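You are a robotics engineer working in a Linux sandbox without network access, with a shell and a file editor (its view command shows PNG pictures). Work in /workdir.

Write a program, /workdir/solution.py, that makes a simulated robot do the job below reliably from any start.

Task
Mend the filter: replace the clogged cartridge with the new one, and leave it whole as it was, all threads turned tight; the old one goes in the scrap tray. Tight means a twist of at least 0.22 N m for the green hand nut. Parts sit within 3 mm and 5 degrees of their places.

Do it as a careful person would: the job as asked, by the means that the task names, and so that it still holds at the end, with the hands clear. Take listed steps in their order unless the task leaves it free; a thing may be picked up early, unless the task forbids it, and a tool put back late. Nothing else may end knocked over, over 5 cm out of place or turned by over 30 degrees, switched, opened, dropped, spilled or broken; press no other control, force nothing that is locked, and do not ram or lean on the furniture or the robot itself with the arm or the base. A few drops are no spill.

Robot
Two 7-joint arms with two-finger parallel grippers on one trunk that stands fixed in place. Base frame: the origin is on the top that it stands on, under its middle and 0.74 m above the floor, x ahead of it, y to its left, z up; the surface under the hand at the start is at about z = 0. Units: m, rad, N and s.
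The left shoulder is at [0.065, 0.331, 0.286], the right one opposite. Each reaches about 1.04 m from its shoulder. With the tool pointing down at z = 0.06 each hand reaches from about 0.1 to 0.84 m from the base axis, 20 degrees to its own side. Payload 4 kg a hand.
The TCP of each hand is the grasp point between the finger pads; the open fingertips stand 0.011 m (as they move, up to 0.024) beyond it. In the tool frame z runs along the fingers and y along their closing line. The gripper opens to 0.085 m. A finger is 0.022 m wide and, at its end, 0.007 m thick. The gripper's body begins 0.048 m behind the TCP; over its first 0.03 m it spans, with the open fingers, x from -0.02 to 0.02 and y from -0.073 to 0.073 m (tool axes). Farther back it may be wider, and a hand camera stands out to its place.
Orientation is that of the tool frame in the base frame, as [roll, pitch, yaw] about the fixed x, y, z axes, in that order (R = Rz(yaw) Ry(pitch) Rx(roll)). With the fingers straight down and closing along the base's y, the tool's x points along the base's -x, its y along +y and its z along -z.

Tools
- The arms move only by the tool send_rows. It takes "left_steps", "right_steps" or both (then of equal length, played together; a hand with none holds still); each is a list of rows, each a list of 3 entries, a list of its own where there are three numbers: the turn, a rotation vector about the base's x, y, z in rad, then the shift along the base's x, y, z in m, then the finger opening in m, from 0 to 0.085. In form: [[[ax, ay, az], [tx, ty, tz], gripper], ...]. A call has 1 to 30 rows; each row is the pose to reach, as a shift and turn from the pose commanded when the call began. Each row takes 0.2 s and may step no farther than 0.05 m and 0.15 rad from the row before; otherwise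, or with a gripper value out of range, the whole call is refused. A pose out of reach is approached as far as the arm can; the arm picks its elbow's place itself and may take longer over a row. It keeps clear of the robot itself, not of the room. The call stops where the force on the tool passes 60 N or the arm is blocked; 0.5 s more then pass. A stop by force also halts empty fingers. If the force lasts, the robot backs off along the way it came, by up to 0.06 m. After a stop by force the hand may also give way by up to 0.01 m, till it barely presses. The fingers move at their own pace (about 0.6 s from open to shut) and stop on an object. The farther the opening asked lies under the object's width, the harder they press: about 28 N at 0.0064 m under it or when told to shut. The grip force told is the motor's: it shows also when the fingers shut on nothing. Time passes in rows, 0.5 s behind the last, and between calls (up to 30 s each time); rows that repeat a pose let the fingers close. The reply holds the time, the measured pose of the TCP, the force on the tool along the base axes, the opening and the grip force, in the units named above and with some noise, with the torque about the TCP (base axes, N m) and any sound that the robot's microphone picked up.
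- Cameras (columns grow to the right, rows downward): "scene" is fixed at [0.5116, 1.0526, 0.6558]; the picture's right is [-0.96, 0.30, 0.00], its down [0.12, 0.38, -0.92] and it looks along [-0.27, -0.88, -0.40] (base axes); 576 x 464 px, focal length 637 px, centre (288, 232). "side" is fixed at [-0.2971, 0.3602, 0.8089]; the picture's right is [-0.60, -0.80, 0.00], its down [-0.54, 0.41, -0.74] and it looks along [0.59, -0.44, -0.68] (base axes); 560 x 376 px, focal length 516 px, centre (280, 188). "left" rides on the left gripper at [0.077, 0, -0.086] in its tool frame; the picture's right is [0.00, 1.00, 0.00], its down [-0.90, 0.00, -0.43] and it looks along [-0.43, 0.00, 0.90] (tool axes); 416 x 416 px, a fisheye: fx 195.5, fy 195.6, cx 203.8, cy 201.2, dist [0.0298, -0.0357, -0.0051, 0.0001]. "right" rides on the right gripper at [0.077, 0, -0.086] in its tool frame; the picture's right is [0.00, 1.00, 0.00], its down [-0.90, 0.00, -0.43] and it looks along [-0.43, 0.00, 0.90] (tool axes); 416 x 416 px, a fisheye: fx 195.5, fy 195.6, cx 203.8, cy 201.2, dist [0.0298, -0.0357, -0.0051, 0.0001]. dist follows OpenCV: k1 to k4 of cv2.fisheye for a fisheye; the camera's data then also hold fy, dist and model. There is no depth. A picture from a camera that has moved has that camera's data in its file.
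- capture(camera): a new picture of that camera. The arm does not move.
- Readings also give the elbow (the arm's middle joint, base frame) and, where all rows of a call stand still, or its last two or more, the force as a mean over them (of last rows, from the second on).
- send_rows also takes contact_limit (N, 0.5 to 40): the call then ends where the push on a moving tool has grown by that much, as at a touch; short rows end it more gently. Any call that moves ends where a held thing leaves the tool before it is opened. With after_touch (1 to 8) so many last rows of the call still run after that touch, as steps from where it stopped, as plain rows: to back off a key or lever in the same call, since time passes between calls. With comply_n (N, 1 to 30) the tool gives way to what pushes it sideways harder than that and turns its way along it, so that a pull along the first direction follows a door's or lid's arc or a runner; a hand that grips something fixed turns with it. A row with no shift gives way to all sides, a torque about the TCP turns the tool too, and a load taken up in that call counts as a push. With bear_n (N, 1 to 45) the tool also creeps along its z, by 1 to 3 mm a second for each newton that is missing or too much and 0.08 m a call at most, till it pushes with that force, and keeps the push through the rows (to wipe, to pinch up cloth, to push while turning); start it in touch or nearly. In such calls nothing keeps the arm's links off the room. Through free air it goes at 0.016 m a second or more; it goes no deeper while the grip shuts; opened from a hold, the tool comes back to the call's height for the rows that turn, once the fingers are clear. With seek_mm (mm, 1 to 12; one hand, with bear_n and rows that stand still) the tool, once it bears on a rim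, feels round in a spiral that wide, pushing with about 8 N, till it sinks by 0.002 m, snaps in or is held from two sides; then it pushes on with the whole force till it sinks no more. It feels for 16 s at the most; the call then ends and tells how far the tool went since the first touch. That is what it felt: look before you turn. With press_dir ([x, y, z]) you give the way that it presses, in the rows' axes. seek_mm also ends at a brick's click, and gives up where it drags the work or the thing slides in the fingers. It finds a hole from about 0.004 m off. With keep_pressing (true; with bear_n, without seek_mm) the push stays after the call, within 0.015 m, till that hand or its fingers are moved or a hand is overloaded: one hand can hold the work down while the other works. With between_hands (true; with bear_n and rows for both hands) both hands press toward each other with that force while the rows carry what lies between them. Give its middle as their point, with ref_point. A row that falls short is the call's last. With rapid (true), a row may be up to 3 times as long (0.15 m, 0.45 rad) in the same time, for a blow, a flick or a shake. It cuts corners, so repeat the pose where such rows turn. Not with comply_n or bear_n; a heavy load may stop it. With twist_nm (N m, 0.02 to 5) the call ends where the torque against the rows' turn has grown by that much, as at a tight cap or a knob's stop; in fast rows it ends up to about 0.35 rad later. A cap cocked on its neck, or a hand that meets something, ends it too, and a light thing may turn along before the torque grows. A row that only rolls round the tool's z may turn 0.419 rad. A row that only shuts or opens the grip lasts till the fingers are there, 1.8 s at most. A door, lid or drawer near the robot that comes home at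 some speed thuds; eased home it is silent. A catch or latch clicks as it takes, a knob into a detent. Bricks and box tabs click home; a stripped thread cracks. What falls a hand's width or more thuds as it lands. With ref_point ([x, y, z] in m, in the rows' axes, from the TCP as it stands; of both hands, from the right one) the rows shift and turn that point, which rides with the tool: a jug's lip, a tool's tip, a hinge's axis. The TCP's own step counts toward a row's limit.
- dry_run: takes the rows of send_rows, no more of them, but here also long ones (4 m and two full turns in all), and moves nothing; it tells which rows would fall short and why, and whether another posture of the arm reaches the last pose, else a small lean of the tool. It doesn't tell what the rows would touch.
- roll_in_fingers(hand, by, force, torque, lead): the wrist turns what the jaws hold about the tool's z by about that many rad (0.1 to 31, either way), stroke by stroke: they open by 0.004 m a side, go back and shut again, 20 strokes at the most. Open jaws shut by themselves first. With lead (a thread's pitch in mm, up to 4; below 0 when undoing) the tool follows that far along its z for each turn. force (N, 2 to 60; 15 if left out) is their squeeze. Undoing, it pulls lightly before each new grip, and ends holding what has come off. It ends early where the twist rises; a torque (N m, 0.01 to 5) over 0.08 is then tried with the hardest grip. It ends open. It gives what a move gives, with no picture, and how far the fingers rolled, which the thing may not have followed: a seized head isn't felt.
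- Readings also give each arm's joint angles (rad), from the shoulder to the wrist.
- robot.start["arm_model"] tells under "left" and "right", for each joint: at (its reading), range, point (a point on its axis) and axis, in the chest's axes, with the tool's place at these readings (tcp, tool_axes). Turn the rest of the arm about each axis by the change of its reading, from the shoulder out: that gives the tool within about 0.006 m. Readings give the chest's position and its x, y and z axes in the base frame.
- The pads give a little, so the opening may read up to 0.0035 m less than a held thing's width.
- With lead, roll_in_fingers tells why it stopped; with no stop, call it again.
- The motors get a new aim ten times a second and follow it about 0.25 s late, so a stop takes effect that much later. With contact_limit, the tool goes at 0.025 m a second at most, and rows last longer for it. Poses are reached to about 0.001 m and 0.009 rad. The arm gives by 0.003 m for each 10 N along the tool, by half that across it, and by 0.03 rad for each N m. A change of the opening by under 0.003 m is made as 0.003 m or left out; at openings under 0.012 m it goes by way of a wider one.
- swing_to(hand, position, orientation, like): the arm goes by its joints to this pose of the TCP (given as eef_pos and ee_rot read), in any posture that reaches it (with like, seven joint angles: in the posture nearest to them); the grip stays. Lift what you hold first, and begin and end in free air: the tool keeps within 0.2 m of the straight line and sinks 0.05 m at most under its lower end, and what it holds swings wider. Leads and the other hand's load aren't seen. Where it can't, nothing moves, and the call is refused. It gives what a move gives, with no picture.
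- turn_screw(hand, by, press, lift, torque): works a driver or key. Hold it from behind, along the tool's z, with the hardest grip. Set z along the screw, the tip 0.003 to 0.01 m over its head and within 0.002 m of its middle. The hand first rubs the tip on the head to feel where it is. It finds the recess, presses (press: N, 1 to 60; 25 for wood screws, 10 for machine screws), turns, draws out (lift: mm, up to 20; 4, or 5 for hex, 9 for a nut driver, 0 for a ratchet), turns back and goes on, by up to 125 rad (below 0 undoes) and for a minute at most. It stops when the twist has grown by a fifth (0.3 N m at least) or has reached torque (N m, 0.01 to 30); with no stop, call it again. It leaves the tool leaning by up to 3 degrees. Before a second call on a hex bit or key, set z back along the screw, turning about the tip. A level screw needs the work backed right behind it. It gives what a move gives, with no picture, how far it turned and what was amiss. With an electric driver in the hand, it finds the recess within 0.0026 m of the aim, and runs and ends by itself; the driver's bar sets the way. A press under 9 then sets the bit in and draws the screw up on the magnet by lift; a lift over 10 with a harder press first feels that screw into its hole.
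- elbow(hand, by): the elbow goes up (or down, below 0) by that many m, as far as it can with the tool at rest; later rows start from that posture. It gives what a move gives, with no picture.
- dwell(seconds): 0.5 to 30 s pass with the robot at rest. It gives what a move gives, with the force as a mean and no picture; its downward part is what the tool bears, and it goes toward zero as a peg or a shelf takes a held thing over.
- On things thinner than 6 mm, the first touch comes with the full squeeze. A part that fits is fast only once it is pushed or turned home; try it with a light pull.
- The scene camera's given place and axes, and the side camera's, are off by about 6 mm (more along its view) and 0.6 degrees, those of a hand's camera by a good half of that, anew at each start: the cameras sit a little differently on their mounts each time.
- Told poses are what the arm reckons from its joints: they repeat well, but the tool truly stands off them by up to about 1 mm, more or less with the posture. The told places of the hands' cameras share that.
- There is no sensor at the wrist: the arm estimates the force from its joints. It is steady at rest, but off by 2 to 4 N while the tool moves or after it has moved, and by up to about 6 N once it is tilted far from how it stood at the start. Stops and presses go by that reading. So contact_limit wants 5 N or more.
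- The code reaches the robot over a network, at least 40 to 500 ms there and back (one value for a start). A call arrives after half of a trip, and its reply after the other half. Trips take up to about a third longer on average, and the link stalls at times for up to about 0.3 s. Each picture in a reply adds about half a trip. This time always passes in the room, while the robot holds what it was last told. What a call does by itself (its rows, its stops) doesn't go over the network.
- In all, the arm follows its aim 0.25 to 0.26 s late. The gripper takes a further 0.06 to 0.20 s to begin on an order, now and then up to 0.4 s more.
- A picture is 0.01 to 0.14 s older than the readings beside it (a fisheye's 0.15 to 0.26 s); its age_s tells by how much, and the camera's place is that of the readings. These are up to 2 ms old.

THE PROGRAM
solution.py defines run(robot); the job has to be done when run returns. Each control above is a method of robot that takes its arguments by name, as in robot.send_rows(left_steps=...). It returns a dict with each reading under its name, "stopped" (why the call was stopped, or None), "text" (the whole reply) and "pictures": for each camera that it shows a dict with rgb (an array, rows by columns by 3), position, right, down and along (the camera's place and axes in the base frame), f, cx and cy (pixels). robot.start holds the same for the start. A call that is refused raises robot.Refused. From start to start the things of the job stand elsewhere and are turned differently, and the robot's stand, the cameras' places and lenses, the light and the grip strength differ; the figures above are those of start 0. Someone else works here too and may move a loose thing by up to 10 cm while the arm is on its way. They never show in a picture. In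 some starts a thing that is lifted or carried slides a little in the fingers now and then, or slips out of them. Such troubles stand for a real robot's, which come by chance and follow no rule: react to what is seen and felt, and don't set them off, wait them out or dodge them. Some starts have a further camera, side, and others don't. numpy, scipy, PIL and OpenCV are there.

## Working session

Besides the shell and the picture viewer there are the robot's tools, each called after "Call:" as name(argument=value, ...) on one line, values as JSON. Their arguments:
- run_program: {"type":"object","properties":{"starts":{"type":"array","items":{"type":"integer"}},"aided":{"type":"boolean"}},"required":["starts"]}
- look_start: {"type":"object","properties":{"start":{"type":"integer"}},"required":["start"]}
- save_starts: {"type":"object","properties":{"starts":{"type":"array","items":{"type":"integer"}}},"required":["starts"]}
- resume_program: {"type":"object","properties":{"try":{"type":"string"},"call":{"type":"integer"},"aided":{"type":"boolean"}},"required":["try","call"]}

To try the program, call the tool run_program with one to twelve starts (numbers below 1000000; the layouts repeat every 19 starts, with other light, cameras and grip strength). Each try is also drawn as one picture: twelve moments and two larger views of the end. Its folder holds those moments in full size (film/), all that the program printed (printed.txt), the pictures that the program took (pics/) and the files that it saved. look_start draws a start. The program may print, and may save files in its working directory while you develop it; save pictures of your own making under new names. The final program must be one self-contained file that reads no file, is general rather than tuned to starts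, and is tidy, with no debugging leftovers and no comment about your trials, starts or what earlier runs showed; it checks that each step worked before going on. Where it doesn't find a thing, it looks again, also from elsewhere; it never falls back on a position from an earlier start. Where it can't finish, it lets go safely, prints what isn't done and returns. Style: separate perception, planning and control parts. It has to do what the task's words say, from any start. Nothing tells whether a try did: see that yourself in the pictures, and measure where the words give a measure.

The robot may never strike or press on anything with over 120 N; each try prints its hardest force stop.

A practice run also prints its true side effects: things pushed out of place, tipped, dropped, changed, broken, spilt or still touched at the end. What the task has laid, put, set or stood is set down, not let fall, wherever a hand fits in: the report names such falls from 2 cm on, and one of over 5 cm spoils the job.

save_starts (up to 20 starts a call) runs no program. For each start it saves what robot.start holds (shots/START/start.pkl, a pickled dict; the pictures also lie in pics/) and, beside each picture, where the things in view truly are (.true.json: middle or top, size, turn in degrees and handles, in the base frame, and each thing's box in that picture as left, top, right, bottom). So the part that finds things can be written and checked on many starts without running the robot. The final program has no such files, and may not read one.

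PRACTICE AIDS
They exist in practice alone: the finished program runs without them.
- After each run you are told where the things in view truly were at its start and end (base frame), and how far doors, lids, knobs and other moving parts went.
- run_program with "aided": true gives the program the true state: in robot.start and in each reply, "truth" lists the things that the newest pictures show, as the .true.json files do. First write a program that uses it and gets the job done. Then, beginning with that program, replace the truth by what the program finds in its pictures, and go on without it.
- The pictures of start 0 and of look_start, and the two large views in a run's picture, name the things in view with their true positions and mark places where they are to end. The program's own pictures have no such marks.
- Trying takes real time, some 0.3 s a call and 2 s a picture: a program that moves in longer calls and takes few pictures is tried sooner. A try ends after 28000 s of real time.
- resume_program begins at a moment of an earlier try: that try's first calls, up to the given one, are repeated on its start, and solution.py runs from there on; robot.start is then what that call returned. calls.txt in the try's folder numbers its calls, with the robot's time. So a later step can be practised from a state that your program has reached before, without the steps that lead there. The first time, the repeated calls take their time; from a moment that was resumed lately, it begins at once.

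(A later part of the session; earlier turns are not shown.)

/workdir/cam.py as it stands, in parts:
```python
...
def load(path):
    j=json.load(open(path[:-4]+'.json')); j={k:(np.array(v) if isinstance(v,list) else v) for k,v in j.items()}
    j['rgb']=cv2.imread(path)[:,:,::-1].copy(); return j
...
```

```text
truly, at the start (base frame, m): new cartridge middle [0.321, 0.136, 0.048], turned 69.0 degrees; filter bell middle [0.189, 0.07, 0.101], turned -90.0 degrees; clamp yoke middle [0.189, 0.07, 0.146], turned -90.0 degrees; green hand nut middle [0.189, 0.126, 0.165], turned -90.0 degrees; green hand nut middle [0.189, 0.014, 0.165], turned -90.0 degrees; scrap tray top [0.206, -0.124, 0.004], turned 97.0 degrees; filter leaflet middle [0.522, 0.199, 0.133], turned -94.0 degrees
truly, at the end (base frame, m): new cartridge middle [0.321, 0.137, 0.048], turned 70.0 degrees; filter bell middle [0.189, 0.07, 0.101], turned -90.0 degrees; clamp yoke middle [0.189, 0.07, 0.146], turned -90.0 degrees; green hand nut middle [0.189, 0.126, 0.165], turned -90.0 degrees; green hand nut middle [0.189, 0.014, 0.165], turned -90.0 degrees; scrap tray top [0.206, -0.124, 0.004], turned 97.0 degrees; filter leaflet middle [0.522, 0.199, 0.133], turned -94.0 degrees; scrap tray middle [0.206, -0.124, 0.018], turned -83.0 degrees
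6.8 -0.1 gap 0.04 32.0 F [-1.1 -0.1  2.2] q7 0.524 elb [ 0.27 -0.11  0.58] (array([-1.1,  0. , 37.6]), [0.321, 0.136, 0.048], 70.0, 0) stopped in row 11 (right hand): the force on the tool changed by as much as was asked; the commanded pose now lies on the row's line, as far along as the tool got
off right t 153.3 [0.3211 0.1365 0.1701] 286.8 0.5 gap 0.06 0.1 F [-0.4  1.9 -0.5] q7 0.572 elb [ 0.25 -0.14  0.61] (array([ -0.6,   0.5, 122.1]), [0.321, 0.137, 0.048], 70.0, 0) None
hover right t 156.3 [0.3213 0.1374 0.1498] 286.7 -0.0 gap 0.06 0.1 F [-0.6  1.3  0.8] q7 0.555 elb [ 0.25 -0.13  0.6 ] (array([ -0.3,  -0.3, 101.8]), [0.321, 0.137, 0.048], 70.0, 0) None
down right t 157.9 [0.3204 0.1367 0.0848] 286.7 -0.0 gap 0.06 0.1 F [-0.5  1.8  2.2] q7 0.52 elb [ 0.27 -0.11  0.58] (array([ 0.1,  0.7, 36.8]), [0.321, 0.137, 0.048], 70.0, 0) None
shut right t 159.6 [0.3204 0.1367 0.085 ] 286.7 -0.0 gap 0.04 31.8 F [0.1 1.6 2.7] q7 0.52 elb [ 0.27 -0.11  0.58] (array([-0.6, -0.6, 37. ]), [0.32, 0.136, 0.048], 70.0, 0) None
lift right t 160.8 [0.3214 0.1375 0.1202] 286.8 -0.0 gap 0.04 32.1 F [-1.3  0.4 -1.8] q7 0.541 elb [ 0.26 -0.13  0.59] (array([-0.4, -0.5, 37.2]), [0.321, 0.137, 0.083], 70.0, 0) None
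lift right t 162.8 [0.3208 0.1365 0.2902] 286.7 -0.3 gap 0.04 32.8 F [-1.7  0.7  0.7] q7 0.616 elb [ 0.23 -0.16  0.63] (array([-0.4,  0.1, 37.2]), [0.321, 0.136, 0.253], 70.0, 0) None
carry right t 164.7 [0.1887 0.0698 0.2898] 286.2 -0.2 gap 0.04 32.4 F [ 0.5  1.3 -1.3] q7 0.421 elb [ 0.15 -0.23  0.68] (array([ 0.3,  0.3, 36.8]), [0.189, 0.07, 0.253], 70.0, 0) None
back right t 166.5 [0.3219 0.137  0.2891] 286.8 0.1 gap 0.04 32.1 F [-2.1  0.   0.6] q7 0.616 elb [ 0.23 -0.16  0.63] (array([-0.1, -0.1, 37.1]), [0.322, 0.137, 0.252], 70.0, 0) None
low right t 168.6 [0.3203 0.1372 0.1105] 286.9 0.2 gap 0.04 32.0 F [-1.6  1.1  1.3] q7 0.539 elb [ 0.26 -0.12  0.59] (array([-0.2, -0.3, 36.5]), [0.32, 0.137, 0.074], 71.0, 0) None
set STOP right t 171.7 [0.3214 0.1374 0.0853] 286.4 0.2 gap 0.04 32.1 F [-1.8  2.   4.7] q7 0.522 elb [ 0.27 -0.11  0.58] (array([-0.4, -0.4, 37.3]), [0.321, 0.137, 0.048], 70.0, 0) stopped in row 11 (right hand): the force on the tool changed by as much as was asked; the commanded pose now lies on the row's line, as far along as the tool got
off right t 174.1 [0.3202 0.1361 0.1698] 286.4 -0.4 gap 0.06 0.1 F [ 0.8  1.5 -0.8] q7 0.557 elb [ 0.25 -0.14  0.61] (array([  1.5,   0.8, 121.8]), [0.321, 0.137, 0.048], 70.0, 0) None
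real 273.38129711151123

start 26: the program ran to its end; ended at 194 s after 101 calls; force stops 0; side effects: none; picture: runs/010_start26/film.png
truly, at the start (base frame, m): new cartridge middle [0.186, 0.186, 0.048], turned -166.0 degrees; filter bell middle [0.189, -0.03, 0.101], turned -90.0 degrees; clamp yoke middle [0.189, -0.03, 0.146], turned -90.0 degrees; green hand nut middle [0.189, 0.026, 0.165], turned -90.0 degrees; green hand nut middle [0.189, -0.086, 0.165], turned -90.0 degrees; scrap tray top [0.211, -0.225, 0.004], turned 68.0 degrees; filter leaflet middle [0.46, 0.198, 0.133], turned -98.0 degrees; scrap tray middle [0.211, -0.225, 0.018], turned -112.0 degrees
truly, at the end (base frame, m): new cartridge middle [0.189, 0.188, 0.048], turned -166.0 degrees; filter bell middle [0.189, -0.03, 0.101], turned -90.0 degrees; clamp yoke middle [0.189, -0.03, 0.146], turned -90.0 degrees; green hand nut middle [0.189, 0.026, 0.165], turned -90.0 degrees; green hand nut middle [0.189, -0.086, 0.165], turned -90.0 degrees; scrap tray top [0.211, -0.225, 0.004], turned 68.0 degrees; filter leaflet middle [0.46, 0.198, 0.133], turned -98.0 degrees; label middle [0.144, 0.475, 0.075], turned -90.0 degrees; label feeder middle [0.19, 0.475, 0.038], turned -90.0 degrees; scrap tray middle [0.211, -0.225, 0.018], turned -112.0 degrees
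truly, parts that move: mailer right inner wall turns from 90 (shut) to 0 (open) degrees: 0 at the start, 0 to 0 on the way, 0 at the end
1.2  1.7] q7 1.353 elb [-0.01 -0.01  0.55] (array([-0.2, -0.3, 37.2]), [0.187, 0.188, 0.048], -166.0, 0) stopped in row 12 (right hand): the force on the tool changed by as much as was asked; the commanded pose now lies on the row's line, as far along as the tool got
off right t 169.8 [0.1867 0.1876 0.1704] 302.1 0.0 gap 0.06 0.1 F [-1.6  0.2  0.1] q7 1.293 elb [-0.01 -0.04  0.58] (array([ -0.4,   0.9, 122.4]), [0.188, 0.188, 0.048], -166.0, 0) None
hover right t 173.1 [0.188  0.1877 0.1495] 302.1 -0.2 gap 0.06 0.0 F [-1.9  0.3  1. ] q7 1.306 elb [-0.01 -0.03  0.57] (array([  0.6,   0.4, 101.5]), [0.188, 0.188, 0.048], -166.0, 0) None
down right t 174.9 [0.1878 0.1886 0.0848] 302.1 -0.2 gap 0.06 0.0 F [-1.1  0.1  2.3] q7 1.361 elb [-0.01 -0.01  0.55] (array([-0.5, -0.1, 36.8]), [0.188, 0.188, 0.048], -166.0, 0) None
shut right t 176.7 [0.1878 0.1887 0.0853] 302.1 -0.2 gap 0.04 31.1 F [-1.1  0.   2.9] q7 1.361 elb [-0.01 -0.01  0.55] (array([-0.6, -0.1, 37.3]), [0.188, 0.188, 0.048], -166.0, 0) None
lift right t 178.1 [0.1882 0.1879 0.1204] 302.1 0.0 gap 0.04 31.1 F [-1.6 -0.4  0.3] q7 1.326 elb [-0.01 -0.02  0.56] (array([-0.3,  0.6, 37.4]), [0.189, 0.188, 0.083], -166.0, 1) None
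lift right t 180.2 [0.1883 0.187  0.2898] 301.7 0.2 gap 0.04 31.6 F [-1.8  0.3 -1.7] q7 1.197 elb [ 0.01 -0.07  0.61] (array([-0.5,  0.6, 37.8]), [0.189, 0.187, 0.252], -166.0, 0) None
carry right t 182.8 [ 0.189  -0.029   0.2896] 301.8 -0.1 gap 0.04 31.1 F [-0.6  0.6  0.5] q7 1.22 elb [ 0.01 -0.27  0.7 ] (array([ 0. , -0. , 37.6]), [0.189, -0.029, 0.252], -166.0, 0) None
back right t 185.4 [0.1879 0.1882 0.2903] 302.2 -0.1 gap 0.04 31.3 F [-1.8 -1.2  1.2] q7 1.203 elb [ 0.   -0.07  0.61] (array([-0.1,  0. , 37.3]), [0.188, 0.188, 0.253], -166.0, 0) None
low right t 187.8 [0.1881 0.1879 0.1095] 302.1 -0.1 gap 0.04 31.4 F [-2.6  0.9  1.1] q7 1.342 elb [-0.01 -0.02  0.56] (array([ 0.2,  0. , 37.5]), [0.188, 0.188, 0.072], -166.0, 0) None
set STOP right t 191.3 [0.1882 0.1879 0.0858] 301.6 0.1 gap 0.04 31.3 F [-1.6 -1.1  0.1] q7 1.36 elb [-0.01 -0.01  0.55] (array([-0.4,  0.6, 37.8]), [0.189, 0.188, 0.048], -166.0, 1) stopped in row 11 (right hand): the force on the tool changed by as much as was asked; the commanded pose now lies on the row's line, as far along as the tool got
off right t 194.2 [0.1877 0.1877 0.17  ] 302.1 0.4 gap 0.06 0.0 F [-1.1  0.9 -1.2] q7 1.309 elb [-0.01 -0.04  0.58] (array([ -1.3,   1.5, 122. ]), [0.189, 0.188, 0.048], -166.0, 0) None
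real 271.5078136920929

start 27: the program ran to its end; ended at 66 s after 43 calls; force stops 0; side effects: none; picture: runs/010_start27/film.png
truly, at the start (base frame, m): new cartridge middle [0.157, -0.246, 0.048], turned 153.0 degrees; filter bell middle [0.111, -0.07, 0.101], turned 90.0 degrees; clamp yoke middle [0.111, -0.07, 0.146], turned 90.0 degrees; green hand nut middle [0.111, -0.126, 0.165], turned 90.0 degrees; green hand nut middle [0.111, -0.014, 0.165], turned 90.0 degrees; scrap tray top [0.181, 0.138, 0.004], turned -113.0 degrees; label middle [0.155, -0.575, 0.075], turned 90.0 degrees
truly, at the end (base frame, m): new cartridge middle [0.157, -0.246, 0.048], turned 153.0 degrees; filter bell middle [0.111, -0.07, 0.101], turned 90.0 degrees; clamp yoke middle [0.111, -0.07, 0.146], turned 90.0 degrees; green hand nut middle [0.111, -0.126, 0.165], turned 90.0 degrees; green hand nut middle [0.111, -0.014, 0.165], turned 90.0 degrees; scrap tray top [0.181, 0.138, 0.004], turned -113.0 degrees; scrap tray middle [0.181, 0.138, 0.018], turned 67.0 degrees; filter leaflet middle [-0.175, -0.198, 0.133], turned 93.0 degrees
27.3 [ 0.1281 -0.0942  0.2251] 305.1 -0.2 gap 0.0851 0.0 F [ 0.  -0.5 -0.2] q7 0.857 elb [ 0.07 -0.35  0.71] (array([-140.1,  -63.9,  177.6]), [0.157, -0.246, 0.048], 153.0, 0) None
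view right t 30.8 [ 0.137  -0.0551  0.2252] 390.4 0.2 gap 0.0851 0.0 F [-0.3 -1.1 -0.4] q7 2.414 elb [ 0.06 -0.31  0.71] (array([  78.8, -175.1,  177.2]), [0.157, -0.246, 0.048], 153.0, 0) None
view right t 32.7 [ 0.1399 -0.0637  0.3401] 373.7 -0.2 gap 0.0851 0.0 F [ 0.9  0.5 -1.1] q7 2.061 elb [ 0.07 -0.37  0.71] (array([  27.5, -182.2,  291.4]), [0.157, -0.246, 0.048], 153.0, 0) None
park right t 40.8 [ 0.3597 -0.2994  0.7802] 180.3 49.7 gap 0.0851 0.1 F [ 2.7  0.4 -0.9] q7 -0.316 elb [ 0.02 -0.4   0.7 ] (array([-689.8,  -50.3,  319. ]), [0.157, -0.246, 0.048], 153.0, 0) None
unpark left t 42.4 [0.3288 0.2409 0.4994] 180.1 0.3 gap 0.0851 0.1 F [-1.6 -0.7  0. ] q7 -0.347 elb [0.05 0.35 0.71] (array([-175. ,  487.4,  449.6]), [0.157, -0.246, 0.048], 153.0, 0) None
view left t 45.5 [ 0.1826 -0.0705  0.3603] 180.2 -0.1 gap 0.0851 0.1 F [-0.9 -0.3  0.1] q7 -1.276 elb [0.1  0.23 0.69] (array([-25.7, 175.9, 312.1]), [0.157, -0.246, 0.048], 153.0, 0) None
view left t 48.0 [ 0.1636 -0.27    0.3604] 179.8 -0.3 gap 0.0851 0.1 F [-2.2 -2.3 -1.2] q7 -1.395 elb [0.12 0.02 0.57] (array([ -5.1, -24.1, 312.4]), [0.157, -0.246, 0.048], 153.0, 0) None
 left t 50.4 [ 0.1112 -0.0698  0.3605] 229.2 0.2 gap 0.0851 0.0 F [-1.9 -2.2 -0.5] q7 -2.279 elb [0.07 0.24 0.7 ] (array([-104.3,  149.4,  312.4]), [0.157, -0.246, 0.048], 153.0, 0) None
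view left t 52.3 [ 0.0909 -0.0919  0.2242] 229.1 -0.1 gap 0.0851 0.2 F [-2.  -0.4  0.9] q7 -2.307 elb [0.06 0.18 0.68] (array([-72.9, 150.7, 176.4]), [0.157, -0.246, 0.048], 153.0, 0) None
view left t 55.7 [ 0.0871 -0.0528  0.2255] 143.1 0.0 gap 0.0851 0.0 F [-1.5 -1.  -1. ] q7 -0.922 elb [0.09 0.22 0.69] (array([171.9, 112.8, 177.3]), [0.157, -0.246, 0.048], 153.0, 0) None
view left t 59.4 [ 0.1295 -0.0464  0.2247] 51.4 0.3 gap 0.0851 0.1 F [-4.3 -2.2 -0.5] q7 0.686 elb [0.13 0.23 0.69] (array([ 138. , -145.8,  177.5]), [0.157, -0.246, 0.048], 153.0, 0) None
view left t 62.9 [ 0.1363 -0.0873  0.225 ] -34.7 -0.1 gap 0.0851 0.1 F [-1.1 -0.6 -1.5] q7 1.991 elb [0.19 0.19 0.66] (array([-107., -119.,  177.]), [0.157, -0.246, 0.048], 153.0, 0) None
view left t 65.0 [ 0.1388 -0.0786  0.3403] -17.6 -0.2 gap 0.0851 0.1 F [-1.9 -2.4 -2.1] q7 1.826 elb [0.16 0.23 0.68] (array([ -67. , -154.6,  292.3]), [0.157, -0.246, 0.048], 153.0, 0) None
no reach
real 107.10794734954834

start 28: the program ran to its end; ended at 172 s after 107 calls; force stops 0; side effects: none; picture: runs/010_start28/film.png
truly, at the start (base frame, m): new cartridge middle [0.162, 0.231, 0.048], turned 64.0 degrees; filter bell middle [0.189, 0.07, 0.101], turned -90.0 degrees; clamp yoke middle [0.189, 0.07, 0.146], turned -90.0 degrees; green hand nut middle [0.189, 0.126, 0.165], turned -90.0 degrees; green hand nut middle [0.189, 0.014, 0.165], turned -90.0 degrees; scrap tray top [0.331, -0.134, 0.004], turned 112.0 degrees; filter leaflet middle [0.456, 0.218, 0.133], turned -78.0 degrees; scrap tray middle [0.331, -0.134, 0.018], turned -68.0 degrees
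truly, at the end (base frame, m): new cartridge middle [0.161, 0.236, 0.048], turned 67.0 degrees; filter bell middle [0.189, 0.07, 0.101], turned -90.0 degrees; clamp yoke middle [0.189, 0.07, 0.146], turned -90.0 degrees; green hand nut middle [0.189, 0.126, 0.165], turned -90.0 degrees; green hand nut middle [0.189, 0.014, 0.165], turned -90.0 degrees; scrap tray top [0.331, -0.134, 0.004], turned 112.0 degrees; filter leaflet middle [0.456, 0.218, 0.133], turned -78.0 degrees; label middle [0.145, 0.575, 0.075], turned -90.0 degrees; label feeder middle [0.19, 0.575, 0.038], turned -90.0 degrees; scrap tray middle [0.331, -0.134, 0.018], turned -68.0 degrees
953 elb [ 0.16 -0.03  0.56] (array([-1.2, -0.8, 36.9]), [0.161, 0.235, 0.048], 66.0, 0) stopped in row 11 (right hand): the force on the tool changed by as much as was asked; the commanded pose now lies on the row's line, as far along as the tool got
off right t 150.8 [0.1618 0.2333 0.1709] 214.0 -0.2 gap 0.0605 0.1 F [-0.6  0.5  0. ] q7 -0.925 elb [ 0.16 -0.06  0.59] (array([  0.7,  -1.4, 122.9]), [0.161, 0.235, 0.048], 66.0, 0) None
hover right t 153.7 [0.1609 0.2349 0.1495] 214.0 -0.0 gap 0.0605 0.1 F [-0.7  1.   0. ] q7 -0.929 elb [ 0.15 -0.05  0.59] (array([ 1.000e-01, -2.000e-01,  1.015e+02]), [0.161, 0.235, 0.048], 66.0, 0) None
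down right t 155.3 [0.1609 0.2351 0.0847] 214.0 -0.0 gap 0.0605 0.1 F [-0.1  0.5 -0.2] q7 -0.944 elb [ 0.16 -0.03  0.56] (array([ 0. ,  0.1, 36.7]), [0.161, 0.235, 0.048], 66.0, 0) None
shut right t 156.9 [0.161  0.2351 0.0847] 214.0 -0.0 gap 0.0405 39.6 F [0.  0.4 0.1] q7 -0.944 elb [ 0.16 -0.03  0.56] (array([ 0.5, -0.8, 36.7]), [0.161, 0.236, 0.048], 67.0, 0) None
lift right t 158.0 [0.161  0.2351 0.1205] 214.0 -0.1 gap 0.0405 39.4 F [-0.2  0.1 -0.6] q7 -0.934 elb [ 0.15 -0.04  0.58] (array([ 0.6, -0.8, 36.5]), [0.161, 0.236, 0.084], 67.0, 0) None
lift right t 160.0 [0.1606 0.2351 0.2894] 214.1 0.1 gap 0.0405 39.9 F [-1.4  0.4 -0.6] q7 -0.89 elb [ 0.14 -0.08  0.61] (array([ 0.2,  0.3, 36.4]), [0.161, 0.235, 0.253], 67.0, 0) None
carry right t 162.0 [0.1896 0.0698 0.2904] 214.0 0.1 gap 0.0405 39.9 F [-1.1  1.1 -0.5] q7 -0.752 elb [ 0.13 -0.23  0.69] (array([ 0.4,  0.1, 37.4]), [0.19, 0.07, 0.253], 67.0, 0) None
back right t 163.9 [0.1609 0.2352 0.2895] 214.1 0.1 gap 0.0405 39.7 F [-0.1 -0.6 -0.1] q7 -0.902 elb [ 0.14 -0.08  0.61] (array([-0.1,  0.2, 36.5]), [0.161, 0.235, 0.253], 67.0, 0) None
low right t 166.0 [0.1608 0.2352 0.1106] 214.0 -0.2 gap 0.0405 39.7 F [-0.7  0.6  0. ] q7 -0.942 elb [ 0.16 -0.04  0.57] (array([ 0.7, -0.6, 36.6]), [0.161, 0.236, 0.074], 67.0, 0) None
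set STOP right t 169.0 [0.1608 0.235  0.085 ] 213.9 -0.3 gap 0.0405 39.6 F [0.2 1.  0.3] q7 -0.948 elb [ 0.16 -0.03  0.56] (array([ 0.9, -0.8, 37. ]), [0.161, 0.236, 0.048], 67.0, 0) stopped in row 11 (right hand): the force on the tool changed by as much as was asked; the commanded pose now lies on the row's line, as far along as the tool got
off right t 171.5 [0.1609 0.2344 0.1695] 214.4 -0.2 gap 0.0605 0.1 F [-0.6 -0.4  0.1] q7 -0.918 elb [ 0.15 -0.06  0.59] (array([  1.5,  -1.5, 121.5]), [0.161, 0.236, 0.048], 67.0, 0) None
real 269.2791883945465

start 29: the program ran to its end; ended at 196 s after 101 calls; force stops 0; side effects: none; picture: runs/010_start29/film.png
truly, at the start (base frame, m): new cartridge middle [0.213, 0.279, 0.048], turned 68.0 degrees; filter bell middle [0.189, 0.02, 0.101], turned -90.0 degrees; clamp yoke middle [0.189, 0.02, 0.146], turned -90.0 degrees; green hand nut middle [0.189, 0.076, 0.165], turned -90.0 degrees; green hand nut middle [0.189, -0.036, 0.165], turned -90.0 degrees; scrap tray top [0.334, -0.143, 0.004], turned 85.0 degrees; scrap tray middle [0.334, -0.143, 0.018], turned -95.0 degrees; filter leaflet middle [0.472, 0.18, 0.133], turned -85.0 degrees
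truly, at the end (base frame, m): new cartridge middle [0.215, 0.281, 0.048], turned 85.0 degrees; filter bell middle [0.189, 0.02, 0.101], turned -90.0 degrees; clamp yoke middle [0.189, 0.02, 0.146], turned -90.0 degrees; green hand nut middle [0.189, 0.076, 0.165], turned -90.0 degrees; green hand nut middle [0.189, -0.036, 0.165], turned -90.0 degrees; scrap tray top [0.334, -0.143, 0.004], turned 85.0 degrees; label middle [0.144, 0.525, 0.075], turned -90.0 degrees; label feeder middle [0.19, 0.525, 0.038], turned -90.0 degrees; filter leaflet middle [0.472, 0.18, 0.133], turned -85.0 degrees; mailer right inner wall middle [0.103, 0.662, 0.002], turned to 0.0 degrees (shut 90.0, open 0.0)
truly, parts that move: mailer right inner wall turns from 90 (shut) to 0 (open) degrees: 0 at the start, 0 to 0 on the way, 0 at the end; mailer right wall top turns from 90 (shut) to 0 (open) degrees: 0 at the start, 0 to 0 on the way, 0 at the end
gap 0.0408 40.1 F [-0.1  1.1  1.1] q7 0.386 elb [ 0.27 -0.02  0.48] (array([ 0.5,  0.1, 37.5]), [0.214, 0.28, 0.048], 82.0, 1) stopped in row 11 (right hand): the force on the tool changed by as much as was asked; the commanded pose now lies on the row's line, as far along as the tool got
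off right t 171.0 [0.2138 0.2782 0.1702] 301.8 0.0 gap 0.0604 0.0 F [-0.9 -1.   0.8] q7 0.449 elb [ 0.25 -0.03  0.51] (array([  0.9,   2.2, 122.2]), [0.215, 0.28, 0.048], 82.0, 0) None
hover right t 174.2 [0.2146 0.2803 0.149 ] 301.8 -0.1 gap 0.0604 0.2 F [-0.4 -1.4  0.8] q7 0.436 elb [ 0.26 -0.03  0.5 ] (array([ -0.4,   0.5, 101. ]), [0.215, 0.28, 0.048], 82.0, 0) None
down right t 176.0 [0.2159 0.2794 0.0856] 301.2 -0.1 gap 0.0604 0.1 F [-0.4  0.1  0.5] q7 0.396 elb [ 0.27 -0.02  0.48] (array([ 1. , -0.4, 37.6]), [0.215, 0.28, 0.048], 82.0, 0) None
shut right t 177.8 [0.2157 0.2796 0.086 ] 301.3 -0.0 gap 0.0404 39.3 F [-0.3  0.2  1.2] q7 0.394 elb [ 0.27 -0.02  0.48] (array([ 0.2,  0.5, 38. ]), [0.216, 0.28, 0.048], 83.0, 0) None
lift right t 179.2 [0.2145 0.2807 0.1198] 301.7 -0.0 gap 0.0404 38.5 F [-0.6  0.1 -1.4] q7 0.414 elb [ 0.26 -0.02  0.49] (array([ 0.5, -0.3, 37.8]), [0.214, 0.281, 0.082], 84.0, 0) None
lift right t 181.3 [0.2153 0.2796 0.29  ] 301.7 -0.0 gap 0.04 38.2 F [-0.8 -1.4  1. ] q7 0.572 elb [ 0.21 -0.03  0.54] (array([ 0.5, -0. , 42. ]), [0.215, 0.28, 0.248], 85.0, 0) None
carry right t 184.1 [0.1885 0.02   0.2896] 301.2 -0.2 gap 0.04 38.2 F [-0.6 -0.1  0.6] q7 0.494 elb [ 0.21 -0.28  0.68] (array([ 0.8,  0.8, 41.6]), [0.189, 0.021, 0.248], 85.0, 0) None
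back right t 186.9 [0.2152 0.2804 0.2901] 301.7 0.1 gap 0.04 38.9 F [-0.9 -0.5 -0.8] q7 0.567 elb [ 0.22 -0.03  0.53] (array([ 0.5,  0.2, 42.1]), [0.215, 0.281, 0.248], 85.0, 0) None
low right t 189.2 [0.215  0.2794 0.1106] 301.6 0.1 gap 0.04 38.5 F [0.6 0.6 1.4] q7 0.405 elb [ 0.27 -0.02  0.49] (array([ 0.4,  0.3, 41.6]), [0.215, 0.28, 0.069], 85.0, 0) None
set STOP right t 192.5 [0.2149 0.2806 0.09  ] 301.7 0.2 gap 0.04 38.4 F [-0.5  0.8  0.7] q7 0.398 elb [ 0.27 -0.02  0.48] (array([ 0.1,  0.3, 42. ]), [0.215, 0.281, 0.048], 85.0, 0) stopped in row 10 (right hand): the force on the tool changed by as much as was asked; the commanded pose now lies on the row's line, as far along as the tool got
off right t 195.5 [0.2153 0.2791 0.1701] 301.7 -0.1 gap 0.06 0.1 F [ 0.3  1.  -1. ] q7 0.454 elb [ 0.25 -0.03  0.51] (array([  2. ,   0.7, 122.1]), [0.215, 0.281, 0.048], 85.0, 0) None
real 310.8180515766144

start 30: the program ran to its end; ended at 178 s after 102 calls; force stops 0; side effects: none; picture: runs/010_start30/film.png
truly, at the start (base frame, m): new cartridge middle [0.224, -0.007, 0.048], turned 88.0 degrees; filter bell middle [0.139, 0.02, 0.101], turned -90.0 degrees; clamp yoke middle [0.139, 0.02, 0.146], turned -90.0 degrees; green hand nut middle [0.139, 0.076, 0.165], turned -90.0 degrees; green hand nut middle [0.139, -0.036, 0.165], turned -90.0 degrees; scrap tray top [0.068, -0.155, 0.004], turned 84.0 degrees; filter leaflet middle [0.39, 0.119, 0.133], turned -87.0 degrees
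truly, at the end (base frame, m): new cartridge middle [0.224, -0.005, 0.048], turned 89.0 degrees; filter bell middle [0.139, 0.02, 0.101], turned -90.0 degrees; clamp yoke middle [0.139, 0.02, 0.146], turned -90.0 degrees; green hand nut middle [0.139, 0.076, 0.165], turned -90.0 degrees; green hand nut middle [0.139, -0.036, 0.165], turned -90.0 degrees; scrap tray top [0.068, -0.155, 0.004], turned 84.0 degrees; filter leaflet middle [0.39, 0.119, 0.133], turned -87.0 degrees; scrap tray middle [0.068, -0.155, 0.018], turned -96.0 degrees
gap 0.04 30.8 F [ 0.  -0.2  1. ] q7 -1.199 elb [0.22 0.18 0.65] (array([-0.5, -0.7, 37.2]), [0.225, -0.004, 0.048], 90.0, 0) stopped in row 11 (left hand): the force on the tool changed by as much as was asked; the commanded pose now lies on the row's line, as far along as the tool got
off left t 156.7 [ 0.2253 -0.0055  0.17  ] 162.0 0.0 gap 0.0599 0.0 F [-0.6 -1.1  0.1] q7 -1.07 elb [0.19 0.24 0.68] (array([ -0.4,  -0.6, 122. ]), [0.225, -0.005, 0.048], 90.0, 0) None
hover left t 159.8 [ 0.2243 -0.005   0.1499] 162.0 -0.1 gap 0.0599 0.1 F [-0.3  1.   1. ] q7 -1.101 elb [0.2  0.23 0.67] (array([  0.8,  -0.3, 101.9]), [0.225, -0.005, 0.048], 90.0, 0) None
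down left t 161.4 [ 0.2251 -0.0051  0.0853] 162.5 0.1 gap 0.0599 0.1 F [-0.3 -0.2  1.1] q7 -1.21 elb [0.22 0.18 0.65] (array([-0.2,  0.2, 37.3]), [0.225, -0.005, 0.048], 90.0, 0) None
shut left t 163.2 [ 0.2252 -0.005   0.0856] 162.5 0.2 gap 0.04 31.0 F [-0.4  0.1  1.8] q7 -1.208 elb [0.22 0.18 0.65] (array([-0.6, -0.7, 37.6]), [0.225, -0.004, 0.048], 90.0, 0) None
lift left t 164.4 [ 0.2255 -0.0044  0.1198] 162.0 -0.1 gap 0.04 30.7 F [ 0.4 -0.1  0. ] q7 -1.136 elb [0.21 0.21 0.66] (array([-0.5, -0.3, 37.8]), [0.225, -0.004, 0.082], 89.0, 0) None
lift left t 166.5 [ 0.2248 -0.0052  0.2896] 162.0 -0.1 gap 0.04 31.2 F [-0.7  0.1 -0.7] q7 -0.941 elb [0.14 0.28 0.7 ] (array([ 0.2, -0.3, 37.6]), [0.225, -0.005, 0.252], 89.0, 0) None
carry left t 168.0 [0.1387 0.0198 0.2897] 162.0 0.0 gap 0.04 31.1 F [0.3 0.2 1.5] q7 -1.073 elb [0.09 0.31 0.71] (array([ 0.2, -0.3, 37.7]), [0.139, 0.02, 0.252], 89.0, 0) None
back left t 169.5 [ 0.2259 -0.0048  0.2901] 162.0 0.1 gap 0.04 31.9 F [-3.  -0.4 -0.1] q7 -0.953 elb [0.14 0.28 0.7 ] (array([ 0.1,  0.1, 38.1]), [0.226, -0.005, 0.252], 89.0, 0) None
low left t 171.8 [ 0.2247 -0.0054  0.1105] 161.9 0.1 gap 0.04 31.4 F [ 0.1 -0.3  0.5] q7 -1.161 elb [0.21 0.2  0.66] (array([ 0.1, -0.5, 37.5]), [0.225, -0.005, 0.073], 89.0, 0) None
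set STOP left t 174.9 [ 0.2246 -0.0051  0.0854] 162.0 0.0 gap 0.04 31.2 F [-0.2 -0.2  1.5] q7 -1.196 elb [0.22 0.18 0.65] (array([ 0. , -1.2, 37.4]), [0.225, -0.004, 0.048], 89.0, 0) stopped in row 11 (left hand): the force on the tool changed by as much as was asked; the commanded pose now lies on the row's line, as far along as the tool got
off left t 177.7 [ 0.2251 -0.0042  0.1705] 162.5 0.1 gap 0.0599 0.0 F [-1.1  0.7  1. ] q7 -1.072 elb [0.18 0.24 0.68] (array([ -1.1,   1.2, 122.5]), [0.224, -0.005, 0.048], 89.0, 0) None
real 256.8606321811676
```

```bash
cd /workdir; ls runs/010_start19; grep -l -E "LOST|MOVED|toppled|no reach" runs/010*/printed.txt; grep -n -E "LOST|MOVED|toppled|no reach" runs/010*/printed.txt; grep -h "STOP" runs/010*/printed.txt | grep -v "^set" | cut -c1-250; for s in 19 20 21 22 23 24 25 26 28 29 30; do echo == $s; grep -E "^(shut|low)" runs/010_start$s/printed.txt | sed -E 's/.*array\(\[([^]]*)\]\).*\], ([-0-9.]+), ([0-9]+)\).*/\1 t\3/' | tr -s ' ' | tr '\n' '|'; echo; done
```

```text
calls.txt
film
film.png
pics
printed.txt
solution.py
survey.pkl
runs/010_start27/printed.txt
runs/010_start27/printed.txt:37:no reach
park STOP left t 7.2 [0.3525 0.2787 0.6795] 180.4 31.6 gap 0.0851 0.0 F [-1.  -3.7 -0.5] q7 -0.36 elb [0.02 0.39 0.7 ] (array([-501.2,  521.4,  435.1]), [0.157, -0.246, 0.048], 153.0, 0) stopped in row 10 (left hand): the arm was blocked (upper arm o
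== 19
-0.6, 0.3, 36.5 t0|-0.4, -0.3, 36.3 t0|-0.4, -0. , 37.4 t0|-2.1, 0.2, 37.5 t1|-0.8, 0.3, 37.4 t0|-0.3, -0.4, 37.1 t0| 0.2, -0.6, 37. t0| 0.1, -0.8, 38.7 t1| 0.2, -0.4, 36.9 t0|-0.5, -0.7, 37. t1|
== 20
 0.2, -0.1, 37.3 t0| 0.6, 0.2, 37. t1|-0.7, -0.2, 37.4 t0|-1.2, -0.5, 37.4 t0| 0.1, -0.2, 37.4 t0|-0.1, -0.4, 37.3 t0| 0.4, -0.1, 37.9 t0| 0. , 0.3, 37.5 t0| 0.4, 0.1, 37.2 t0|-0.3, -0.2, 36.6 t0|
== 21
 0.1, -0. , 37.4 t0|-0.3, 0.2, 37.8 t0| 0.3, -0. , 36.4 t0| 0.3, -0.1, 36.2 t0| 0.5, 0.1, 37.5 t0|-0.2, -0.1, 37.6 t0|-0.4, -0.8, 37.2 t0| 0.1, 0.4, 37.3 t0|-0.2, -0.1, 36.9 t0|-0.2, 0.1, 36.9 t1|
== 22
-0.5, 0.9, 36.8 t0|-0.6, 0.8, 36.3 t0| 0.3, 0.6, 37. t0| 0.2, 0.6, 37.4 t0| 0.4, 0.9, 37.2 t0| 0.5, 0.3, 37.1 t0|-0.5, 0.7, 37.1 t0|-0.2, 0.3, 37. t0|-0.5, 0.4, 37.1 t0|-0.4, 0.8, 37.4 t0|
== 23
-0.6, 0.6, 36.9 t0|-0.1, 0.6, 37.1 t0|-1.4, 0.7, 36.4 t0|-0.9, 1. , 35.8 t0|-0.8, 0.5, 37.1 t0|-0.9, 0.7, 37. t0| 0.2, 0.2, 37.3 t0| 0.4, 0.8, 37.3 t0| 0.6, 0.7, 37.4 t0| 0.6, 0.6, 37.3 t0|
== 24
-0.1, -0.4, 36.7 t0|-0.7, 0.2, 36.3 t0|-0.3, 0.1, 37.4 t0| 0.1, 0.2, 37.4 t1| 0. , 0.3, 37. t0|-0.4, 0.3, 36.6 t0| 0.1, -0.1, 37. t0| 0.1, 0. , 37. t0|-0.9, 0.2, 37.3 t0|-0.3, -0.8, 37.2 t0|
== 25
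-0.1, -0.3, 37. t0|-0.5, 0.1, 37. t0|-0. , -0.3, 37.1 t0| 0. , -0.4, 36.9 t0| 0.4, -0.2, 37.1 t0|-0.1, -0.4, 37.4 t0|-0.1, 0. , 37.6 t0|-0.1, -0.3, 37.5 t0|-0.6, -0.6, 37. t0|-0.2, -0.3, 36.5 t0|
== 26
 0.4, 0.2, 36.7 t0| 0.1, 0.4, 36.3 t0| 0.3, 0.5, 37.5 t0| 0.8, -0.2, 37. t0| 0. , 1. , 37.9 t0| 0.6, 0.9, 37.7 t0| 0.1, 0.5, 37.1 t0| 0.2, 0.1, 37.1 t0|-0.6, -0.1, 37.3 t0| 0.2, 0. , 37.5 t0|
== 28
-0.2, 0.1, 37.3 t0|-0.3, -0.6, 36.5 t0| 0.3, -0.4, 36.7 t0| 0.3, -0.1, 36.9 t0| 0.2, -0.4, 37.3 t0|-0.1, -1. , 37.1 t0|-0.7, -0.4, 37. t0|-0.6, -0.8, 37.6 t1| 0.5, -0.8, 36.7 t0| 0.7, -0.6, 36.6 t0|
== 29
-0.7, 0.3, 37.1 t0|-1.2, -0.3, 37.2 t1|-0.4, 0.7, 37.2 t0|-0.7, 0.2, 37.5 t0| 0.5, -0.3, 37. t0| 1.4, -0. , 37. t0|-0.5, 0.4, 37.5 t0| 0.9, 0.2, 37.4 t0| 0.2, 0.5, 38. t0| 0.4, 0.3, 41.6 t0|
== 30
-0.7, -0.7, 36.7 t0|-0.5, -0.1, 36.8 t0| 0.2, -0.4, 37.6 t0| 0.8, -0.6, 37.6 t0|-0.3, -0.5, 37.2 t0| 0.4, -0.9, 37.1 t1|-0.1, -0.3, 37. t0| 0.1, -0.9, 36.7 t0|-0.6, -0.7, 37.6 t0| 0.1, -0.5, 37.5 t0|
```

```bash
cd /workdir && head -8 runs/010_start27/printed.txt | cut -c1-700; grep -h -E "^(park|unpark)" runs/010*/printed.txt | sed -E 's/gap.*F/F/; s/\(array.*//' | head -50; python3 - <<'EOF'
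import pickle
for s in range(19):
    d=pickle.load(open(f'shots/{s}/start.pkl','rb')); print(s,d['left_elbow'],d['right_elbow'],d['left_joint angles'][:3],d['right_joint angles'][:3])
EOF
```

```text
park STOP left t 7.2 [0.3525 0.2787 0.6795] 180.4 31.6 gap 0.0851 0.0 F [-1.  -3.7 -0.5] q7 -0.36 elb [0.02 0.39 0.7 ] (array([-501.2,  521.4,  435.1]), [0.157, -0.246, 0.048], 153.0, 0) stopped in row 10 (left hand): the arm was blocked (upper arm on something outside); the commanded pose is now the measured one
clock: 7.2
left_eef_pos: [0.3525, 0.2787, 0.6795]
left_ee_rot: [3.138, -0.551, 0.009]
left_ft_force: [-1.0, -3.7, -0.5]
left_torque: [0.42, -0.36, 0.24]
left_finger_gap: 0.0851
left_gripper_force: 0.0
park right t 7.4 [ 0.3597 -0.3003  0.7799] 179.7 49.9 F [ 0.3 -0.2 -0.6] q7 -0.265 elb [ 0.01 -0.38  0.7 ] 
park left t 39.3 [0.3598 0.3    0.7799] 180.0 49.7 F [ 1.8 -1.3  0.4] q7 -0.265 elb [0.01 0.38 0.7 ] 
unpark right t 41.3 [ 0.3299 -0.2398  0.5002] 180.0 -0.1 F [-0.3 -0.7  1. ] q7 -0.333 elb [ 0.05 -0.34  0.71] 
park right t 7.6 [ 0.3597 -0.3008  0.7806] 179.8 50.0 F [ 2.5  0.  -2.2] q7 -0.257 elb [ 0.01 -0.38  0.7 ] 
park left t 40.1 [0.3596 0.3009 0.7804] 180.1 50.1 F [ 0.4 -0.8  2.7] q7 -0.093 elb [-0.02  0.34  0.7 ] 
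unpark right t 42.2 [ 0.3302 -0.2394  0.4992] 179.8 0.1 F [ 1.  -0.2 -0.4] q7 -0.339 elb [ 0.05 -0.34  0.71] 
park right t 7.7 [ 0.3593 -0.3002  0.7809] 180.0 49.8 F [ 0.9 -2.3  1.3] q7 -0.222 elb [ 0.   -0.37  0.7 ] 
park left t 43.5 [0.3605 0.3007 0.7795] 179.9 49.9 F [-0.6 -0.9  1.8] q7 -0.417 elb [0.05 0.42 0.7 ] 
unpark right t 45.6 [ 0.3307 -0.2405  0.4987] 179.8 0.2 F [ 1.4 -1.2  0.1] q7 -0.33 elb [ 0.05 -0.34  0.71] 
park right t 7.8 [ 0.3595 -0.3006  0.7802] 180.0 50.0 F [ 2.1  1.6 -1.6] q7 0.089 elb [-0.02 -0.28  0.7 ] 
park left t 45.1 [0.3597 0.2995 0.7805] 180.0 50.0 F [1.7 3.5 0.4] q7 -0.155 elb [-0.01  0.35  0.7 ] 
unpark right t 47.3 [ 0.3301 -0.2395  0.4994] 179.8 -0.0 F [-0.3  0.1  0.7] q7 -0.291 elb [ 0.05 -0.33  0.71] 
park right t 7.8 [ 0.3601 -0.301   0.7798] 180.0 49.8 F [ 0.6  3.5 -0.5] q7 -0.054 elb [-0.02 -0.32  0.7 ] 
park left t 44.5 [0.3606 0.2998 0.7799] 180.0 49.7 F [ 0.4 -0.4  0.3] q7 -0.091 elb [-0.01  0.34  0.7 ] 
unpark right t 46.8 [ 0.33   -0.2389  0.5003] 180.2 0.2 F [0.3 0.1 0.8] q7 -0.3 elb [ 0.05 -0.34  0.71] 
park right t 7.6 [ 0.3595 -0.3004  0.78  ] 180.1 49.8 F [-3.3 -1.3 -0.1] q7 -0.162 elb [-0.01 -0.36  0.7 ] 
park left t 40.6 [0.3604 0.3    0.7802] 180.0 49.8 F [0.4 1.4 0.3] q7 -0.014 elb [-0.02  0.31  0.7 ] 
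unpark right t 42.7 [ 0.3295 -0.2394  0.5002] 179.9 0.2 F [-1.2  0.1 -0.1] q7 -0.325 elb [ 0.05 -0.34  0.71] 
park right t 7.5 [ 0.3603 -0.3002  0.7797] 179.8 49.8 F [-1.3 -0.3 -0.4] q7 -0.253 elb [ 0.01 -0.38  0.7 ] 
park left t 41.4 [0.36   0.3    0.7802] 180.2 50.2 F [ 2.8 -0.7 -1.4] q7 -0.159 elb [-0.01  0.35  0.7 ] 
unpark right t 43.6 [ 0.3294 -0.24    0.4998] 179.8 0.4 F [0.5 0.1 1.8] q7 -0.34 elb [ 0.05 -0.35  0.71] 
park right t 7.8 [ 0.3591 -0.3002  0.7802] 180.0 50.0 F [-0.9 -0.1 -0.3] q7 0.096 elb [-0.01 -0.28  0.7 ] 
park left t 44.3 [0.3598 0.3003 0.7802] 180.1 49.7 F [ 2.7 -0.7 -0.1] q7 -0.089 elb [-0.01  0.33  0.7 ] 
unpark right t 46.5 [ 0.3299 -0.2395  0.4997] 180.2 0.1 F [-1.2  0.6  1.5] q7 -0.288 elb [ 0.05 -0.33  0.71] 
park STOP left t 7.2 [0.3525 0.2787 0.6795] 180.4 31.6 F [-1.  -3.7 -0.5] q7 -0.36 elb [0.02 0.39 0.7 ] 
park right t 40.8 [ 0.3597 -0.2994  0.7802] 180.3 49.7 F [ 2.7  0.4 -0.9] q7 -0.316 elb [ 0.02 -0.4   0.7 ] 
unpark left t 42.4 [0.3288 0.2409 0.4994] 180.1 0.3 F [-1.6 -0.7  0. ] q7 -0.347 elb [0.05 0.35 0.71] 
park right t 7.5 [ 0.36   -0.2998  0.7803] 180.0 49.9 F [-0.4  1.4 -0.3] q7 -0.234 elb [ 0.   -0.38  0.7 ] 
park left t 40.8 [0.36   0.2997 0.7795] 180.1 50.0 F [-0.8 -0.8  0. ] q7 -0.36 elb [0.03 0.41 0.7 ] 
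unpark right t 42.7 [ 0.3294 -0.2404  0.4996] 179.8 0.1 F [-0.3  1.9 -0.1] q7 -0.33 elb [ 0.05 -0.34  0.71] 
park right t 7.9 [ 0.3592 -0.3004  0.7801] 179.8 49.8 F [-0.6 -1.1  1.3] q7 -0.134 elb [-0.01 -0.35  0.7 ] 
park left t 44.4 [0.3595 0.3008 0.7802] 179.8 49.7 F [0.5 1.  1.3] q7 -0.244 elb [0.   0.38 0.7 ] 
unpark right t 46.6 [ 0.3302 -0.2395  0.4996] 180.1 0.2 F [ 0.8 -1.5  0. ] q7 -0.311 elb [ 0.05 -0.34  0.71] 
park left t 7.6 [0.3596 0.3005 0.7808] 180.1 49.9 F [ 1.1  0.8 -1.8] q7 -0.127 elb [-0.01  0.34  0.7 ] 
park right t 42.2 [ 0.3601 -0.3005  0.7794] 180.2 49.7 F [-0.7 -0.4  1.7] q7 -0.049 elb [-0.02 -0.32  0.7 ] 
unpark left t 44.5 [0.3305 0.2394 0.4992] 179.8 0.1 F [-0.2 -2.  -0.6] q7 -0.311 elb [0.05 0.34 0.71] 
0 [0.0601, 0.4042, 0.7002] [0.153, -0.28, 0.6931] [1.464, -0.187, 0.841] [0.546, 0.257, -0.22]
1 [0.1939, 0.5441, 0.6229] [0.1351, -0.2743, 0.6959] [2.091, -0.658, 1.332] [0.695, 0.223, -0.007]
2 [0.081, 0.44, 0.691] [0.119, -0.299, 0.701] [1.684, -0.281, 0.939] [0.557, 0.161, -0.105]
3 [0.1461, 0.2969, 0.697] [0.1491, -0.3971, 0.6921] [0.428, 0.223, -0.319] [-0.56, 0.281, -1.176]
4 [0.075, 0.328, 0.7061] [0.089, -0.3172, 0.7051] [0.511, 0.035, -0.024] [0.585, 0.073, 0.019]
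5 [0.1332, 0.273, 0.6961] [0.122, -0.4501, 0.6841] [0.723, 0.22, 0.033] [-1.005, 0.342, -1.606]
6 [0.2251, 0.2581, 0.666] [0.22, -0.2351, 0.663] [0.459, 0.429, 1.011] [0.567, 0.459, -0.136]
7 [0.1181, 0.2931, 0.7009] [0.1581, -0.4478, 0.6781] [0.641, 0.164, -0.009] [-0.806, 0.387, -1.496]
8 [0.236, 0.2041, 0.6472] [0.113, -0.336, 0.7029] [0.646, 0.541, -0.101] [0.009, 0.119, 0.567]
9 [0.029, 0.4311, 0.6931] [0.2211, -0.2248, 0.6598] [1.213, -0.26, 0.607] [0.606, 0.476, -0.084]
10 [0.054, 0.384, 0.7031] [0.136, -0.3014, 0.6991] [1.323, -0.14, 0.752] [0.428, 0.199, -0.302]
11 [0.106, 0.325, 0.7038] [0.064, -0.3339, 0.7071] [0.241, 0.115, -0.408] [0.454, 0.005, -0.054]
12 [0.049, 0.3769, 0.704] [0.1459, -0.287, 0.6961] [1.201, -0.122, 0.651] [0.524, 0.234, -0.22]
13 [0.0893, 0.4137, 0.6971] [0.2131, -0.257, 0.6708] [1.784, -0.227, 1.367] [0.476, 0.415, -0.206]
14 [0.0589, 0.4272, 0.6949] [0.1351, -0.2588, 0.6938] [1.482, -0.244, 0.815] [0.812, 0.246, 0.145]
15 [0.1159, 0.2921, 0.701] [0.052, -0.34, 0.7059] [0.668, 0.161, 0.037] [0.45, -0.026, -0.033]
16 [0.0661, 0.337, 0.7072] [0.2222, -0.2164, 0.657] [-0.227, 0.017, -0.026] [0.639, 0.492, -0.063]
17 [0.186, 0.1949, 0.6639] [0.0509, -0.333, 0.7071] [0.852, 0.454, -0.002] [-0.33, -0.016, -0.038]
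18 [0.1851, 0.3332, 0.688] [0.1307, -0.4558, 0.6811] [0.03, 0.311, -0.602] [-0.976, 0.363, -1.611]
```

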